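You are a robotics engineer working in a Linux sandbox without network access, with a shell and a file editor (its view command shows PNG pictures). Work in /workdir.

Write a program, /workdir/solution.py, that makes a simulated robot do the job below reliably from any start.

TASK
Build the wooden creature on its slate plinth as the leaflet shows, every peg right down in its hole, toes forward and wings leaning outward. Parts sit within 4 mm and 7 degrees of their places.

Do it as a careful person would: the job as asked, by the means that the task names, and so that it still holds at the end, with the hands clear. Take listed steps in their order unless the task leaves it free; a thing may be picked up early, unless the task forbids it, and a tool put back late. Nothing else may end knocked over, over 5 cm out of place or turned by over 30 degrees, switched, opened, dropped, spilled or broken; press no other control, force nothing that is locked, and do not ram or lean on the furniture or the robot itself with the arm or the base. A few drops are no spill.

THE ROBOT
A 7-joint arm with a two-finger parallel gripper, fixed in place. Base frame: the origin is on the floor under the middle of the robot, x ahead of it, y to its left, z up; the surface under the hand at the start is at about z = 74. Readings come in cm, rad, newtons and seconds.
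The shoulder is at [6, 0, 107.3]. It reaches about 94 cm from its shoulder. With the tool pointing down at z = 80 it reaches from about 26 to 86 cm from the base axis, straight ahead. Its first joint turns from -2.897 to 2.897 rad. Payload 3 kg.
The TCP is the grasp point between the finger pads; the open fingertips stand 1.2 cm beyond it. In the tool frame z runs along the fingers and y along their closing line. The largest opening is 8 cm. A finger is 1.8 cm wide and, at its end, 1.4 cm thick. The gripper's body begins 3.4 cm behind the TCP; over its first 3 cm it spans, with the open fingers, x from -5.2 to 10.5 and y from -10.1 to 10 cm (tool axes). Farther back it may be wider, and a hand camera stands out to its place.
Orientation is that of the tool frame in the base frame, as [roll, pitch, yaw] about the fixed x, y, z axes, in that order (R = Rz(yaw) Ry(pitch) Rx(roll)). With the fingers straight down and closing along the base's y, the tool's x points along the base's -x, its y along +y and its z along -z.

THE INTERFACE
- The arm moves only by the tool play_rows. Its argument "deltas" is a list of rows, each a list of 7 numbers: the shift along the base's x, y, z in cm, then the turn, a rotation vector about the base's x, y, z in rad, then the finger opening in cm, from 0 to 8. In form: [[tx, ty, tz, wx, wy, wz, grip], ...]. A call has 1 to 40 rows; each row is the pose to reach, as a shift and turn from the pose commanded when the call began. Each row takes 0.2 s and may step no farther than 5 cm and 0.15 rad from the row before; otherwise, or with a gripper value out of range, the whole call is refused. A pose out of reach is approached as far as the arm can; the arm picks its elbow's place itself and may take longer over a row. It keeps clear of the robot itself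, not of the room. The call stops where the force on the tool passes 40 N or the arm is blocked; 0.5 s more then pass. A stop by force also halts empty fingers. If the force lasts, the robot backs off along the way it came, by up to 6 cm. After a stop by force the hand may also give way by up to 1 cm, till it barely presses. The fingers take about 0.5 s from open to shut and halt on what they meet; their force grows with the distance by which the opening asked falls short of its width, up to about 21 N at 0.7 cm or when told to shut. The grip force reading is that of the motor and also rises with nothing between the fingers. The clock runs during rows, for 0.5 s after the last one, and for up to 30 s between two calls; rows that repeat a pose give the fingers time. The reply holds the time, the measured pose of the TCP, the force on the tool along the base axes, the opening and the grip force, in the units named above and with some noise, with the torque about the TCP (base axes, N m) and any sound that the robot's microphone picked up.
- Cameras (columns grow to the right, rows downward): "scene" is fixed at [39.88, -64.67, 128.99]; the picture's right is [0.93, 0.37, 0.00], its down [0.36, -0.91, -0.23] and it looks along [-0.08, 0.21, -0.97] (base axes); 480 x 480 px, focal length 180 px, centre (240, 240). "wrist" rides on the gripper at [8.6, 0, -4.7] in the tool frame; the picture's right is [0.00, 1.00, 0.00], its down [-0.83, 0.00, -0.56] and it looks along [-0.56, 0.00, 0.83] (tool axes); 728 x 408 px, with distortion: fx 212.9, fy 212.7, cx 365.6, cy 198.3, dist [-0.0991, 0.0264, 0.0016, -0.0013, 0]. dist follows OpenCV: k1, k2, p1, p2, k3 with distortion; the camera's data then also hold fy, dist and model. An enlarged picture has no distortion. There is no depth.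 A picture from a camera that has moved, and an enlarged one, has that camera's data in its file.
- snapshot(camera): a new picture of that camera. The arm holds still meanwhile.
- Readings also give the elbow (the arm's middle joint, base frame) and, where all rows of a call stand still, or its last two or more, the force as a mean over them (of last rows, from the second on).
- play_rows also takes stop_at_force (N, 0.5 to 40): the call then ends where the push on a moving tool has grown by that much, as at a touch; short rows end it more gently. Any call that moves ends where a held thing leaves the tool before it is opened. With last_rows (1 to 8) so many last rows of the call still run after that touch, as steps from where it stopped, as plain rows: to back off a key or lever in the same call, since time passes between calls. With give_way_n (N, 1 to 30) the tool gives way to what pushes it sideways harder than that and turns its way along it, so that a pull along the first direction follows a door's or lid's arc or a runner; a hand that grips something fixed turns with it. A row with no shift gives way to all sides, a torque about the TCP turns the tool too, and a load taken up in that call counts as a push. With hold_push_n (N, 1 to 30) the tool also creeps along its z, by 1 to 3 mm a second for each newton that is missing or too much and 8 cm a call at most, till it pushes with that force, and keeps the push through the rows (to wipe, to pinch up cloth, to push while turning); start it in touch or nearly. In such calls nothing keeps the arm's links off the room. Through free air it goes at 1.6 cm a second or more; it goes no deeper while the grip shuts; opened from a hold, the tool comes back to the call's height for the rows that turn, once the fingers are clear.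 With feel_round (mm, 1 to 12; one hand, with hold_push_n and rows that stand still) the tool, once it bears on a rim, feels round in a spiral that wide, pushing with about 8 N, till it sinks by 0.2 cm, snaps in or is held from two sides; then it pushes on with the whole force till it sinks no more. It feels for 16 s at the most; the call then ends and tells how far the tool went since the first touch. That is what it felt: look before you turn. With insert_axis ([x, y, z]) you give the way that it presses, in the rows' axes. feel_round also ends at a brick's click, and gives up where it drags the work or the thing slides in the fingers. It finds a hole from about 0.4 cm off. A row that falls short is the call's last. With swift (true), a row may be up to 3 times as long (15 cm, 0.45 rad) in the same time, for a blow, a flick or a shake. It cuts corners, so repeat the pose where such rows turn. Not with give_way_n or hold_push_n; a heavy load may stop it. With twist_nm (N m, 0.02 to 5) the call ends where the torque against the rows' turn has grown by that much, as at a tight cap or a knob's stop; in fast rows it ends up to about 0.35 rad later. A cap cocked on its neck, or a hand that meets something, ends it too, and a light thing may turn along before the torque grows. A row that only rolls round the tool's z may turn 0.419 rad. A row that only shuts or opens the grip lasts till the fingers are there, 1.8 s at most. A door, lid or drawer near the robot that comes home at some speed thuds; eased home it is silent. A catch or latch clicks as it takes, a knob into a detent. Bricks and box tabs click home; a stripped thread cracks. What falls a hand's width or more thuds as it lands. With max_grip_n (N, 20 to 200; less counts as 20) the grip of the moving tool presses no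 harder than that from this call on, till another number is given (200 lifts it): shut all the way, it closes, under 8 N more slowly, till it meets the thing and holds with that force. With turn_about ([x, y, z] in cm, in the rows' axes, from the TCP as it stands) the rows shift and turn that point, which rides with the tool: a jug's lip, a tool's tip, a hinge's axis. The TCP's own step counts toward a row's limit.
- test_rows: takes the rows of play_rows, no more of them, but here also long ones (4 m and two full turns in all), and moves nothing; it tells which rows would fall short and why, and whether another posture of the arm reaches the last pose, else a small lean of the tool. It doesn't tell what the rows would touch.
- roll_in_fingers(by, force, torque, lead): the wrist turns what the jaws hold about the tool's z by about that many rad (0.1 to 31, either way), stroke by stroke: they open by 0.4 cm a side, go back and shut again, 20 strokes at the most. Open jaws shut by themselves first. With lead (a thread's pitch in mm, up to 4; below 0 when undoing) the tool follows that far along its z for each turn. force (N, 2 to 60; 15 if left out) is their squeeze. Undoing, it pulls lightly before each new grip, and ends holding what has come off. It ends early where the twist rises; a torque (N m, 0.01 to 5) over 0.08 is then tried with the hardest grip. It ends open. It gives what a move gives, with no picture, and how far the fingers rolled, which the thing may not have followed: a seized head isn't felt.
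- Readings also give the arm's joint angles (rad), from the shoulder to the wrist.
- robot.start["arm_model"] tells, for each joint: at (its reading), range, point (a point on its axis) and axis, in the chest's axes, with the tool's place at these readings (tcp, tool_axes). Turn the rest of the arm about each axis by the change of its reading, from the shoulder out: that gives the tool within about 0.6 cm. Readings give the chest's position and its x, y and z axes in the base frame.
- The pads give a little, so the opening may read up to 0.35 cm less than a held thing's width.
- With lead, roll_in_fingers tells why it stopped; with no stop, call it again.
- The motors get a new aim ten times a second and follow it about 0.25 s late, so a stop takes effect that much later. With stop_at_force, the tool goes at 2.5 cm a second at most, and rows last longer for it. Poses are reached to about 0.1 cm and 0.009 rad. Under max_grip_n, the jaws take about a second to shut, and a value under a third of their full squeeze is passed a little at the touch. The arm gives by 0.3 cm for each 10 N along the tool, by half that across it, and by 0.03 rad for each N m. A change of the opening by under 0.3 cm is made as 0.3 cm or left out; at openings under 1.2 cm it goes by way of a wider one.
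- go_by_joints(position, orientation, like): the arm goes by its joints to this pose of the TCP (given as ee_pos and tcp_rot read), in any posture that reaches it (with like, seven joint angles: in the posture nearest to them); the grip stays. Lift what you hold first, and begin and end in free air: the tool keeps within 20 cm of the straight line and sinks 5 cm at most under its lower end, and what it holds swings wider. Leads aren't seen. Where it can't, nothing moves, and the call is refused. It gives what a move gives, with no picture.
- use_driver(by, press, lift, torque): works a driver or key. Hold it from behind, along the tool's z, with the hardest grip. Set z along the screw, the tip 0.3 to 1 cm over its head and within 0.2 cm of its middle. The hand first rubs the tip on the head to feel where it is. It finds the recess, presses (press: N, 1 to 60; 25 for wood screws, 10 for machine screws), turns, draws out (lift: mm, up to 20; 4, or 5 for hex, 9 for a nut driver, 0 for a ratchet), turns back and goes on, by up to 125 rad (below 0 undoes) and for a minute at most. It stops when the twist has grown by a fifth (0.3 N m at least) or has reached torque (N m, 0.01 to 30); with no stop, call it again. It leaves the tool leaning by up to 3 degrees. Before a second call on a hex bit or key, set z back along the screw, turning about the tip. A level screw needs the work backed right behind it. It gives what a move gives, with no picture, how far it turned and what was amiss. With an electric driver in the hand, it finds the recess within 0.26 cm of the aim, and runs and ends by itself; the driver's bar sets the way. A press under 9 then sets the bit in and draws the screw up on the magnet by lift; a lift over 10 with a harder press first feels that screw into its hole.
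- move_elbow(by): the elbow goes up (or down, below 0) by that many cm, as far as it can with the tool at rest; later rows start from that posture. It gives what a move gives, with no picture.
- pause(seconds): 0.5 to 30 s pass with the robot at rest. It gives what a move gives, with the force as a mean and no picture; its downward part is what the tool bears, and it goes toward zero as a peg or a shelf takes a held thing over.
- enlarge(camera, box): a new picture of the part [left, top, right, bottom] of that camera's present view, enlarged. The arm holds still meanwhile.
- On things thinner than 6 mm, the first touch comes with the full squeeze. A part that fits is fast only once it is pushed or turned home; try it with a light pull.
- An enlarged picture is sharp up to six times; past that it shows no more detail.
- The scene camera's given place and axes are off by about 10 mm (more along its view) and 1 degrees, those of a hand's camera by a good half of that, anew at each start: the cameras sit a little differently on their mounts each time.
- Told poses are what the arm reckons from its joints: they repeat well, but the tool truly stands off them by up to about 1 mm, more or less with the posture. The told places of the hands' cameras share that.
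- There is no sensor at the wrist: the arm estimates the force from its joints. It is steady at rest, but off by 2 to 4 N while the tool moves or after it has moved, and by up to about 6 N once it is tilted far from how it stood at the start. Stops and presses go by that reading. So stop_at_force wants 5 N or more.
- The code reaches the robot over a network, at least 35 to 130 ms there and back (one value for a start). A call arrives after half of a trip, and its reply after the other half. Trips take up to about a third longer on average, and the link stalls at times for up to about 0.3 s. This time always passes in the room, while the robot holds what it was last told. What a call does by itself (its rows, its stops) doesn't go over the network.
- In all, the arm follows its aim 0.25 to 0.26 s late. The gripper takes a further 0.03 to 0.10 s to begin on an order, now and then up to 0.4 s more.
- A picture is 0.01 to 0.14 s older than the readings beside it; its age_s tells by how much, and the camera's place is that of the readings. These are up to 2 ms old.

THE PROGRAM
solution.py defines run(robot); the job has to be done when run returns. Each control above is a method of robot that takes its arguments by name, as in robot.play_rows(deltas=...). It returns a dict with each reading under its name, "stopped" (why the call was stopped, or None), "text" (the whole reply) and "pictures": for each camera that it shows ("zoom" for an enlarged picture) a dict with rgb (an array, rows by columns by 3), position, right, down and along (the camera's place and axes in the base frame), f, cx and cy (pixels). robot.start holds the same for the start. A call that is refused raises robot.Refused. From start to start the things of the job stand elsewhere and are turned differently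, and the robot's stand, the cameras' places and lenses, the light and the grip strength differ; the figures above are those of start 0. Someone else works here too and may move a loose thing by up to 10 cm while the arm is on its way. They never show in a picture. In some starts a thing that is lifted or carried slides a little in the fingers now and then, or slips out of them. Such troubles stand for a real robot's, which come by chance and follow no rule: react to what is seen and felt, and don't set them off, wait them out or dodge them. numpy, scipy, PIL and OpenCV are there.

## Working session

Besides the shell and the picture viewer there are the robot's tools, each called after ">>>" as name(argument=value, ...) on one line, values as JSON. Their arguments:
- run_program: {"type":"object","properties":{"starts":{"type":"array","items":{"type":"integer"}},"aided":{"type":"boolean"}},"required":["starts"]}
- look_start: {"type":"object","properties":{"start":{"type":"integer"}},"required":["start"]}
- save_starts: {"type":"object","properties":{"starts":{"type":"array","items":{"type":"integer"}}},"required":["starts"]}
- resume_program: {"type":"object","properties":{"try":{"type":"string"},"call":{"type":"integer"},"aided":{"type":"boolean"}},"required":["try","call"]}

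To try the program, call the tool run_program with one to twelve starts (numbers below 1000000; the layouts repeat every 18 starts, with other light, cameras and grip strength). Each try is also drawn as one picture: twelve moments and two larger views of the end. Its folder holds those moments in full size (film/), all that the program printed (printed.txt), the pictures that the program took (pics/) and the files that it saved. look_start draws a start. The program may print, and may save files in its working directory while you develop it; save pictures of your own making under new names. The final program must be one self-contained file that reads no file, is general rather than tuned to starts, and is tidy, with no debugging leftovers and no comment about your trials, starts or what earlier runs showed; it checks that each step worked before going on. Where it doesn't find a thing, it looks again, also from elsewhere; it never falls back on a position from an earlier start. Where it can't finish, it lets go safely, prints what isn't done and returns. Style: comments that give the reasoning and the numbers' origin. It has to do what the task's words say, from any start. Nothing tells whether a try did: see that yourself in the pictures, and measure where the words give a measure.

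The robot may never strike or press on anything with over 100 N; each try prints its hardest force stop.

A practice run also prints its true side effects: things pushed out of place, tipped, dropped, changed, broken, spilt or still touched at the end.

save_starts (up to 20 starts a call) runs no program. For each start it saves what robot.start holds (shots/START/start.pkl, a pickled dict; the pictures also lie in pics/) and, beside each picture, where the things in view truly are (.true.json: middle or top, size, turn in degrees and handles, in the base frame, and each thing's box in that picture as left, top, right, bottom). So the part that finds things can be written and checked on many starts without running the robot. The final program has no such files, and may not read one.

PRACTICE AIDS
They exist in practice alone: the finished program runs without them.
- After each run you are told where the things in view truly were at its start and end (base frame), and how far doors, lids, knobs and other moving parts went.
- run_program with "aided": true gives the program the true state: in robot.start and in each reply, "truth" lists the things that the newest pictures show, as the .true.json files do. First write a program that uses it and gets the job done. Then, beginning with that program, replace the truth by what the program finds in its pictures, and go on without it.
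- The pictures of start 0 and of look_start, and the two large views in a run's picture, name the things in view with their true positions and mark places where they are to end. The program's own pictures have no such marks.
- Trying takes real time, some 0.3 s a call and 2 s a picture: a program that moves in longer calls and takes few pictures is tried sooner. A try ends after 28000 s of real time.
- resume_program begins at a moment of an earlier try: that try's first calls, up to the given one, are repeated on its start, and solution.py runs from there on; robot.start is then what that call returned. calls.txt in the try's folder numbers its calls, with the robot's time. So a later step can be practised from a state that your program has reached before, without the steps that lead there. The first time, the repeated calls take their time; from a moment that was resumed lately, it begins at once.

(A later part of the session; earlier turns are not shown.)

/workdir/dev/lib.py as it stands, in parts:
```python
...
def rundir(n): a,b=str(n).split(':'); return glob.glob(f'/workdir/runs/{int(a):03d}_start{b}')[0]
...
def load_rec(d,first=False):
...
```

View /workdir/runs/043_start215/film.png

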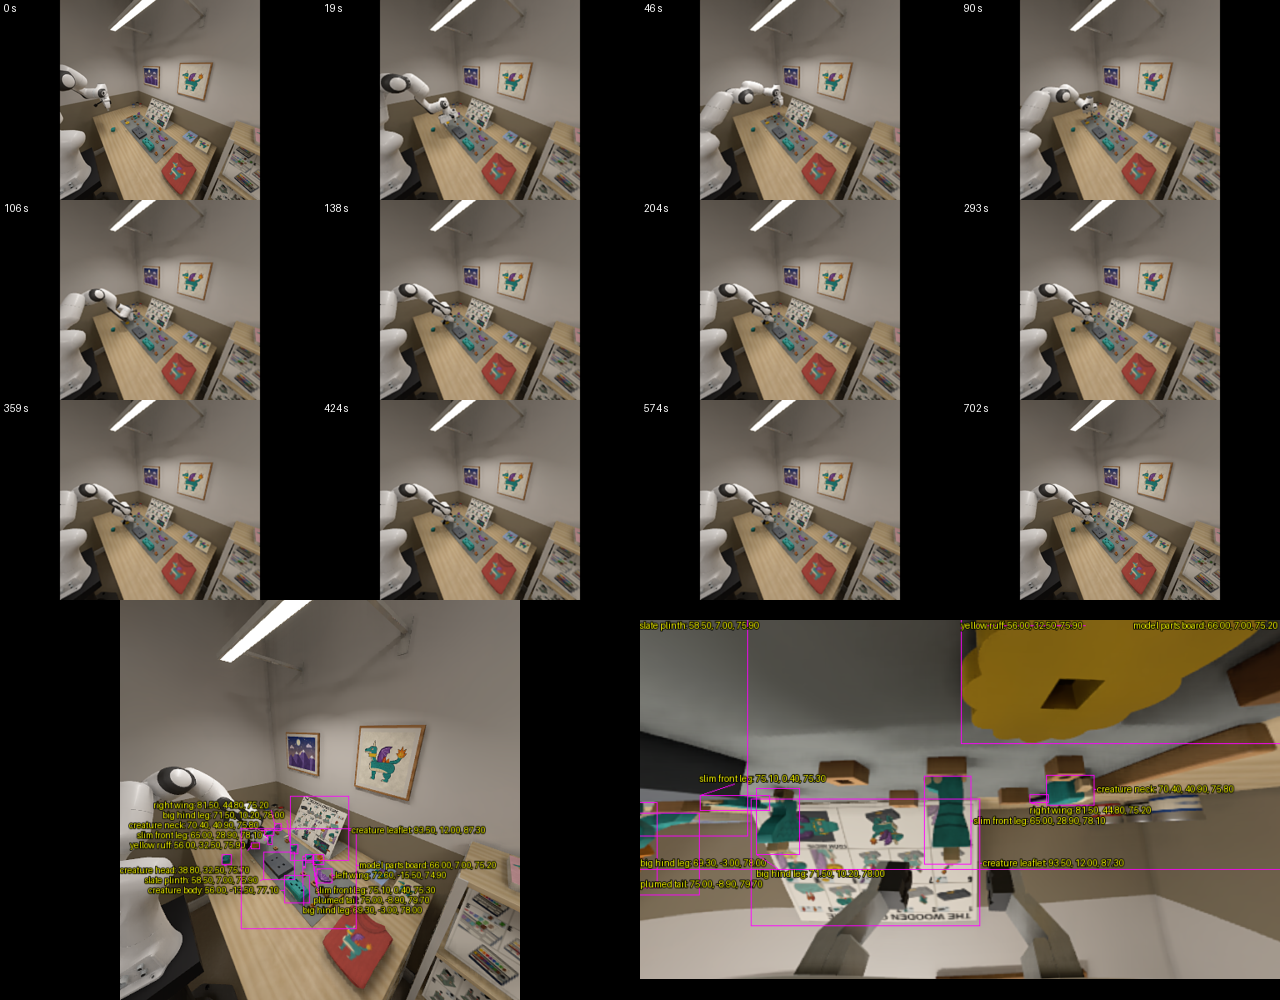

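View /workdir/dev/t.png

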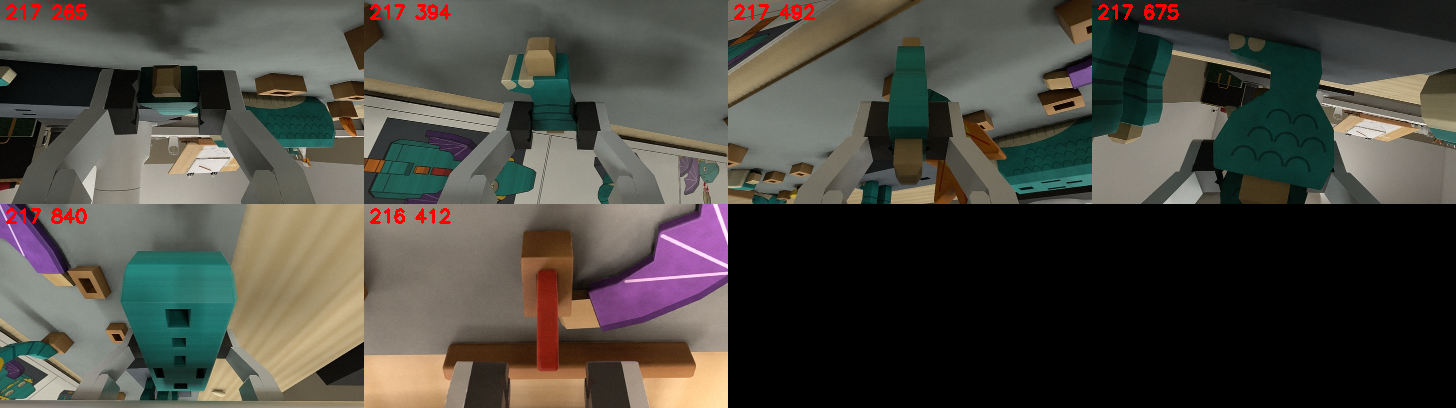

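>>> run_program(starts=[215,217])

```text
start 215: the program ran to its end; ended at 444 s after 102 calls; force stops 0; side effects: none; picture: runs/044_start215/film.png
truly, at the start (base frame, cm): slim front leg middle [75.1, 0.4, 75.3], turned 85.0 degrees; slim front leg middle [70.3, 36.1, 75.3], turned -86.0 degrees; big hind leg middle [69.3, -3.0, 78.0], turned 49.0 degrees; big hind leg middle [71.5, 10.2, 78.0], turned -10.0 degrees; creature body middle [56.0, -13.6, 77.1], turned -90.0 degrees; creature neck middle [70.4, 40.9, 75.8], turned -69.0 degrees; plumed tail middle [75.0, -8.8, 79.7], turned -90.0 degrees; red crest middle [65.0, -25.1, 77.1], turned -90.0 degrees; orange crest middle [56.0, -25.6, 76.6], turned -90.0 degrees; left wing middle [72.6, -15.5, 74.9], turned -34.0 degrees; right wing middle [81.5, 44.8, 75.2], turned -61.0 degrees; yellow ruff middle [56.0, 32.5, 75.9], turned -90.0 degrees; creature head middle [38.8, 32.5, 75.7], turned -122.0 degrees; cream horn middle [49.3, 21.2, 74.7], turned -78.0 degrees
truly, at the end (base frame, cm): slim front leg middle [75.1, 0.4, 75.3], turned 85.0 degrees; slim front leg middle [65.0, 28.9, 78.1], turned 90.0 degrees; big hind leg middle [69.3, -3.0, 78.0], turned 49.0 degrees; big hind leg middle [71.5, 10.2, 78.0], turned -10.0 degrees; creature body middle [56.0, -13.5, 77.1], turned -90.0 degrees; creature neck middle [70.4, 40.9, 75.8], turned -69.0 degrees; plumed tail middle [75.0, -8.9, 79.7], turned -90.0 degrees; left wing middle [72.6, -15.5, 74.9], turned -34.0 degrees; right wing middle [81.5, 44.8, 75.2], turned -61.0 degrees; yellow ruff middle [56.0, 32.5, 75.9], turned -90.0 degrees; creature head middle [38.8, 32.5, 75.7], turned -122.0 degrees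; slate plinth middle [58.5, 7.0, 75.9], turned -90.0 degrees; model parts board middle [66.0, 7.0, 75.2], turned -90.0 degrees; creature leaflet middle [93.5, 12.0, 87.3], turned -90.0 degrees
Setback: the camera can't get near enough
Setback: the camera can't get near enough
Setback: the camera can't get near enough
Setback: the camera can't get near enough
Setback: the camera can't get near enough
Setback: the camera can't get near enough
Setback: the camera can't get near enough
Setback: the camera can't get near enough
Setback: the camera can't get near enough
Setback: the camera can't get near enough
Setback: the camera can't get near enough
Setback: the camera can't get near enough
Setback: the camera can't get near enough
Setback: the camera can't get near enough
The hand could not be withdrawn: the arm finds no way
Not built in: front leg, front leg, hind leg, hind leg, body, red crest, orange crest, tail, neck, left wing, right wing, ruff, head, horn, horn.
wall 586 cpu 355 MB 296

start 217: the program ran to its end; ended at 1608 s after 1130 calls; force stops 0; side effects: none; picture: runs/044_start217/film.png
truly, at the start (base frame, cm): slim front leg middle [70.0, 7.7, 75.3], turned 116.0 degrees; slim front leg middle [82.7, 42.1, 75.0], turned -170.0 degrees; big hind leg middle [65.8, 18.2, 78.0], turned 94.0 degrees; big hind leg middle [79.8, -5.1, 78.0], turned -34.0 degrees; creature body middle [56.0, -8.6, 77.1], turned -90.0 degrees; creature neck middle [68.6, 37.1, 75.8], turned 179.0 degrees; plumed tail middle [75.0, -3.8, 79.7], turned -90.0 degrees; red crest middle [65.0, -20.1, 77.1], turned -90.0 degrees; orange crest middle [56.0, -20.6, 76.6], turned -90.0 degrees; left wing middle [70.1, -16.0, 74.9], turned 0.0 degrees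; right wing middle [71.7, 50.9, 75.0], turned -135.0 degrees; yellow ruff middle [56.0, 37.5, 75.9], turned -90.0 degrees; creature head middle [55.5, 50.8, 76.1], turned -138.0 degrees; cream horn middle [45.2, 26.7, 74.7], turned 67.0 degrees; cream horn middle [79.4, 48.4, 75.3], turned 46.0 degrees; slate plinth middle [58.5, 12.0, 75.9], turned -90.0 degrees
truly, at the end (base frame, cm): slim front leg middle [60.0, 16.1, 79.4], turned -89.0 degrees; slim front leg middle [57.0, 16.1, 79.4], turned -88.0 degrees; big hind leg middle [57.0, 8.5, 79.4], turned -90.0 degrees; creature body middle [58.5, 11.9, 84.3], turned -90.0 degrees; creature neck middle [58.5, 17.0, 88.5], turned -89.0 degrees; plumed tail middle [58.6, 4.3, 90.0], turned -90.0 degrees; red crest middle [58.5, 11.2, 87.5], turned -90.0 degrees; orange crest middle [58.5, 9.1, 87.0], turned -90.0 degrees; left wing middle [55.7, 11.2, 89.8], turned -90.0 degrees; right wing middle [61.3, 11.3, 89.8], turned -90.0 degrees; yellow ruff middle [58.4, 17.9, 90.4], turned -89.0 degrees; creature head middle [58.4, 19.4, 92.4], turned -89.0 degrees; cream horn middle [57.4, 17.7, 95.3], turned 43.0 degrees; cream horn middle [59.5, 17.7, 95.3], turned -16.0 degrees; slate plinth middle [58.5, 12.0, 75.9], turned -90.0 degrees; model parts board middle [66.0, 12.0, 75.2], turned -90.0 degrees
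Setback: the hind leg slipped out of the fingers
The creature is built.
wall 1643 cpu 232 MB 436
```

```bash
cd /workdir; head -32 runs/044_start215/log.txt | cut -c1-170; cat dev/lib.py | grep -n -A22 "def at_call"; head -12 dev/top.py; cd dev; OMP_NUM_THREADS=1 python - <<'EOF'
from lib import *
L=load_rec(rundir('44:215'))
for k in range(84,92):
    n,kw,r=L[k]; print(k,n,r.get('ee_pos'),r.get('joint angles'), r['text'][:700] if n=='test_rows' else '')
print(L[0][2]['arm_model']['range'])
EOF
```

```text
[7]     elbow [-0.39 -0.39 -0.05] [0.05 0.  ] 
[11]     elbow [-0.27 -0.27 -0.04] [0.01 0.  ] 
[25]     elbow [-0.48 -0.48 -0.1 ] [0.02 0.  ] 
[32]     elbow [-0.25 -0.25 -0.05] [0.01 0.  ] 
[39]     elbow [-0.41 -0.14 -0.  ] [0.08 0.  ] 
[55]     elbow [-0.35 -0.35 -0.04] [0.02 0.  ] 
[56] searched, lacking []
[65]     elbow [-0.61 -0.39 -0.04] [0.1 0. ] 
[68] inspect [70.3 36.1 75.4] 3 [('front leg', 0.98)]
[68]   moved by ([-0.02, 0.11, -0.03], [0.001, 0.003, 0.078]) [70.3  36.08 75.29]
[68] MOVE front leg 8.7 p0 w2.4 g1.1 t45/45 c1.0/1.2 holder
[73]     elbow [-0.83 -0.28  0.04] [0.06 0.  ] 
[75]   before grasp 0.99 ([0.0, 0.0, -0.01], [-0.004, -0.001, -0.006])
[77]   at grasp ([0.03, 0.02, -0.01], [0.003, 0.001, -0.004]) [-1.   2.5  0.6]
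[78]   shut 2.3 2.37 [-1.1  2.5  0.6]
[80]   in hand 0.99 ([0.04, -0.02, -0.0], [0.004, 0.001, 0.006]) 2.3
[84]   in hand 0.95 ([-0.03, 0.01, 0.04], [-0.001, -0.005, 0.0]) 2.3
[84]   bearer 1.0 ([-0.01, 0.0, 0.05], [0.0, -0.0, -0.001])
[85]   over hole ([0.02, 0.0, 1.51], [0.002, 0.003, -0.001]) [-2.6  2.2  1.8]
[86]   down ([-0.01, 0.01, 0.02], [0.002, 0.003, -0.001]) [-2.2  1.8  5.9] 
[87]   in hand 0.9 ([-0.02, 0.02, -0.0], [0.002, -0.007, -0.002]) 2.3
[87]   seen ([-0.01, 0.05, 0.05], [0.009, -0.001, -0.001])
[88]   opened 4.0 [-1.5  2.3  1.7]
[89]     by way out
[89]     by way out
[89]     by way out
[89]     by way out
[89]     by way out
[89]     by way out
[89]     by way out
[90]     by way out
[90]     by way out
94:def at_call(G,n,call):
95-    """Builder with the last snapshot before the call and the arm as at the call"""
96-    d=rundir(n); L=load_rec(d); S=pickle.load(open(d+'/states.pkl','rb')); c=max(k for k in S if k<call); s=S[c]
97-    R=Replay.__new__(Replay); R.log=L; R.start=start_of(n); R.k=call; R.stop=None
98-    W=G['Workshop']; w=W.__new__(W); w.arm=G['Arm'](R); w.camera=G["Camera"](w.arm); w.parts=[]; w.shaken=False; w.set_board(s['board']); w.plinth.T=s['plinth']
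99-    w.camera.mount,w.camera.grey,w.camera.told=s['mount'],s['grey'],s['told']; N={x.name:x for x in G['KIT']}; seats=[x for st in G['STEPS'] for x in st]
100-    w.parts=[G['Thing'](N[p[0]],p[1]) for p in s['parts']]; T=w.things(); b=G['Builder'](w)
101-    for t,p in zip(w.parts,s['parts']):
102-        t.into,t.seat=None if p[2] is None else T[p[2]],None if p[3] is None else seats[p[3]]
103-        b.checked[t] = 3 if p[4] is True else int(p[4])
104-    if not L: return b
105-    nm,kw,r=next(x for x in L[call::-1] if not isinstance(x[2],str) and x[2].get('ee_pos') is not None and x[0]!='test_rows')
106-    w.arm.note(r); w.arm.grip=kw['deltas'][-1][6] if 'deltas' in kw else r['opening']
107-    return b
108-
109-def load_rec(d,first=False):
110-    L=[]
111-    for name in glob.glob(d+'/rec.pkl')+sorted(glob.glob(d+'/rec_*.pkl')):
112-        f=open(name,'rb')
113-        while True:
114-            try: x=pickle.load(f)
115-            except Exception: break
116-            if isinstance(x,list): return x
# top.py "K:name"...: plan view round a part (x of the base to the top)
from lib import *
G=src(); globals().update(G); ims=[]
COL=dict(teal=(140,140,0),purple=(160,40,120),peg=(120,180,220),holder=(50,90,150),grey=(150,150,150),cream=(200,230,240),yellow=(0,220,240),red=(0,0,220),orange=(0,130,250),any=(90,90,90),pale=(200,230,240))
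def plan_view(w,c,half=14,sc=16):
    im=np.full((2*half*sc,2*half*sc,3),(170,205,225),'u1'); P=[]
    for t in [Thing(BOARD,w.board),Thing(SURROUNDINGS,w.board),*w.things()]:
        for p,col in t.shape.pieces: X=carry(t.T,p); P.append((X[:,2].max() if t.shape is not SURROUNDINGS else 0,X,col))
    px=lambda X:np.int32(np.c_[c[1]-X[:,1],c[0]-X[:,0]]*sc+half*sc)
    for z,X,col in sorted(P,key=lambda p:p[0]): cv2.fillConvexPoly(im,cv2.convexHull(px(X)),COL[col])
    d=c[:2]-(6,0); d=d/np.linalg.norm(d); a=px(np.array([np.r_[c[:2]-d*8,0],np.r_[c[:2]-d*12,0]])); cv2.arrowedLine(im,tuple(a[0]),tuple(a[1]),(0,0,0),2)
    return im,px
84 play_rows [63.69, 29.19, 81.65] [1.044, 0.782, -0.656, 1.812, -2.283, 0.005, -3.292] 
85 play_rows [63.7, 29.22, 80.16] [1.016, 0.801, -0.616, 1.799, -2.302, 0.033, -3.271] 
86 enlarge None None 
87 play_rows [63.69, 29.21, 80.07] [1.014, 0.803, -0.613, 1.799, -2.304, 0.035, -3.271] 
88 play_rows [61.59, 29.11, 82.17] [1.089, 0.728, -0.665, 1.894, -2.299, 0.038, -3.278] 
89 test_rows None None would fall short: row 10, 11, 12, 13, 14, 15, 16 (row 10: joint 7 at its end (1 is at the shoulder); short by 0.5 cm and 3.944 rad; another posture of the arm reaches the last pose)
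90 test_rows None None would fall short: row 10, 11, 12, 13, 14, 15, 16 (row 10: joint 7 at its end (1 is at the shoulder); short by 0.5 cm and 3.944 rad; another posture of the arm reaches the last pose)
91 test_rows None None would fall short: row 10, 11, 12, 13, 14, 15, 16 (row 10: joint 7 at its end (1 is at the shoulder); short by 0.5 cm and 3.944 rad; another posture of the arm reaches the last pose)
[[-2.86234, 2.86234], [-1.72788, 1.72788], [-2.86234, 2.86234], [0.10472, 3.03687], [-2.86234, 2.86234], [-0.57596, 3.12414], [-3.64774, 2.07694]]
```

```bash
cd /workdir; grep -v "elbow\|  slid \[" runs/044_start217/log.txt | grep -B22 -A6 "TROUBLE" | cut -c1-190; grep MOVE runs/044_start217/log.txt
```

```text
[310] SEAT front leg 3 0.92 ([-0.01, 0.02, 0.0], [0.003, -0.001, 0.028])
[326] inspect [79.8 -5.2 78.1] 3 [('hind leg', 0.92)]
[326]   moved by ([-0.01, -0.04, -0.05], [0.0, -0.001, 0.007]) [79.82 -5.14 78.01]
[326] MOVE hind leg 3.1 p2 w1.4 g0.3 t8/8 c0.2/0.1 plinth
[333]   before grasp 0.96 ([-0.03, 0.01, 0.01], [-0.002, 0.005, -0.001])
[339]   at grasp ([-0.01, 0.01, -0.1], [-0.003, -0.0, 0.005]) [-0.2  0.9  2.2]
[340]   shut 1.38 1.4 [-0.6  1.5  1.2]
[342]   in hand 0.99 ([-0.02, 0.03, -0.12], [0.01, -0.002, 0.003]) 1.38
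[345]   in hand 0.96 ([0.02, -0.01, 0.02], [0.002, -0.001, -0.0]) 1.38
[345]   bearer 0.95 ([-0.01, -0.01, -0.0], [-0.001, -0.002, -0.001])
[350]   over hole ([0.07, 0.02, 1.45], [-0.005, -0.001, 0.0]) [-1.2  1.3 -0.6]
[351]   down ([0.01, -0.02, 0.04], [-0.005, -0.001, 0.0]) [0.2 2.2 1. ] 
[352]   in hand 0.95 ([0.01, 0.02, -0.02], [-0.001, -0.002, 0.002]) 1.38
[352]   seen ([0.01, 0.01, 0.06], [-0.003, -0.003, -0.002])
[353]   opened 3.17 [0.3 2.1 0.6]
[363] SEAT hind leg 3 0.99 ([-0.01, 0.06, -0.01], [0.006, -0.001, -0.003])
[372] inspect [65.8 18.1 78.1] 3 [('hind leg', 0.93)]
[372]   moved by ([-0.13, -0.04, -0.07], [-0.004, 0.008, 0.004]) [65.73 18.18 78.  ]
[372] MOVE hind leg 3.7 p0 w4.1 g0.7 t13/13 c0.3/0.3 plinth
[379]   before grasp 0.98 ([0.04, 0.04, 0.04], [0.003, 0.005, -0.001])
[385]   at grasp ([0.02, 0.01, -0.03], [0.003, -0.003, -0.005]) [-1.2  1.2  1.4]
[386]   shut 3.98 4.06 [-1.2  1.2  1.5]
[387] TROUBLE the hind leg slipped out of the fingers
[396] FOLLOW plinth 0.05
[396] FOLLOW board 0.17
[397]     by way out
[400]     by joints
[401]     bend 0
[406] searched, lacking []
[132] MOVE right wing 14.2 p-1 w4.7 g2.5 t23/24 c1.2/1.1 table
[164] MOVE front leg 8.2 p-1 w6.9 g0.9 t0/0 c0.2/0.1 table
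[196] MOVE front leg 4.5 p0 w2.4 g0.8 t45/45 c0.8/0.5 plinth
[246] MOVE front leg 13.2 p-1 w6.9 g1.5 t34/45 c2.0/0.9 table
[275] MOVE front leg 6.2 p0 w2.4 g0.9 t52/38 c1.5/1.3 plinth
[326] MOVE hind leg 3.1 p2 w1.4 g0.3 t8/8 c0.2/0.1 plinth
[372] MOVE hind leg 3.7 p0 w4.1 g0.7 t13/13 c0.3/0.3 plinth
[424] MOVE hind leg 7.7 p2 w1.4 g0.6 t49/23 c0.7/0.2 holder
[456] MOVE hind leg 3.8 p3 w1.6 g1.1 t0/0 c0.1/0.1 plinth
[507] MOVE body 2.9 p0 w5.6 g0.3 t0/0 c0.1/0.1 plinth
[553] MOVE red crest 3.1 p0 w0.7 g0.3 t0/0 c0.1/0.1 body
[596] MOVE orange crest 3.3 p0 w0.7 g0.5 t1/0 c0.1/0.2 body
[641] MOVE tail 4.0 p0 w1.2 g0.8 t15/15 c0.5/0.3 body
[690] MOVE neck 7.3 p0 w1.0 g0.4 t0/1 c0.2/0.1 table
[720] MOVE neck 4.2 p0 w1.0 g0.6 t37/53 c0.5/0.6 body
[771] MOVE left wing 11.7 p-1 w4.3 g1.2 t34/43 c0.6/1.2 holder
[805] MOVE left wing 4.6 p0 w0.6 g1.4 t17/16 c0.4/0.3 body
[858] MOVE right wing 6.2 p3 w4.2 g1.7 t53/53 c0.9/1.1 body
[907] MOVE ruff 3.3 p0 w5.2 g0.5 t0/0 c0.2/0.1 neck
[950] MOVE head 3.1 p0 w3.8 g0.3 t14/0 c0.2/0.1 neck
[1005] MOVE horn 13.2 p-1 w4.8 g1.3 t35/40 c3.1/0.5 table
[1036] MOVE horn 5.5 p0 w1.5 g1.0 t16/76 c0.5/1.5 head
[1085] MOVE horn 6.0 p0 w1.5 g0.9 t7/91 c0.4/2.2 head
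```

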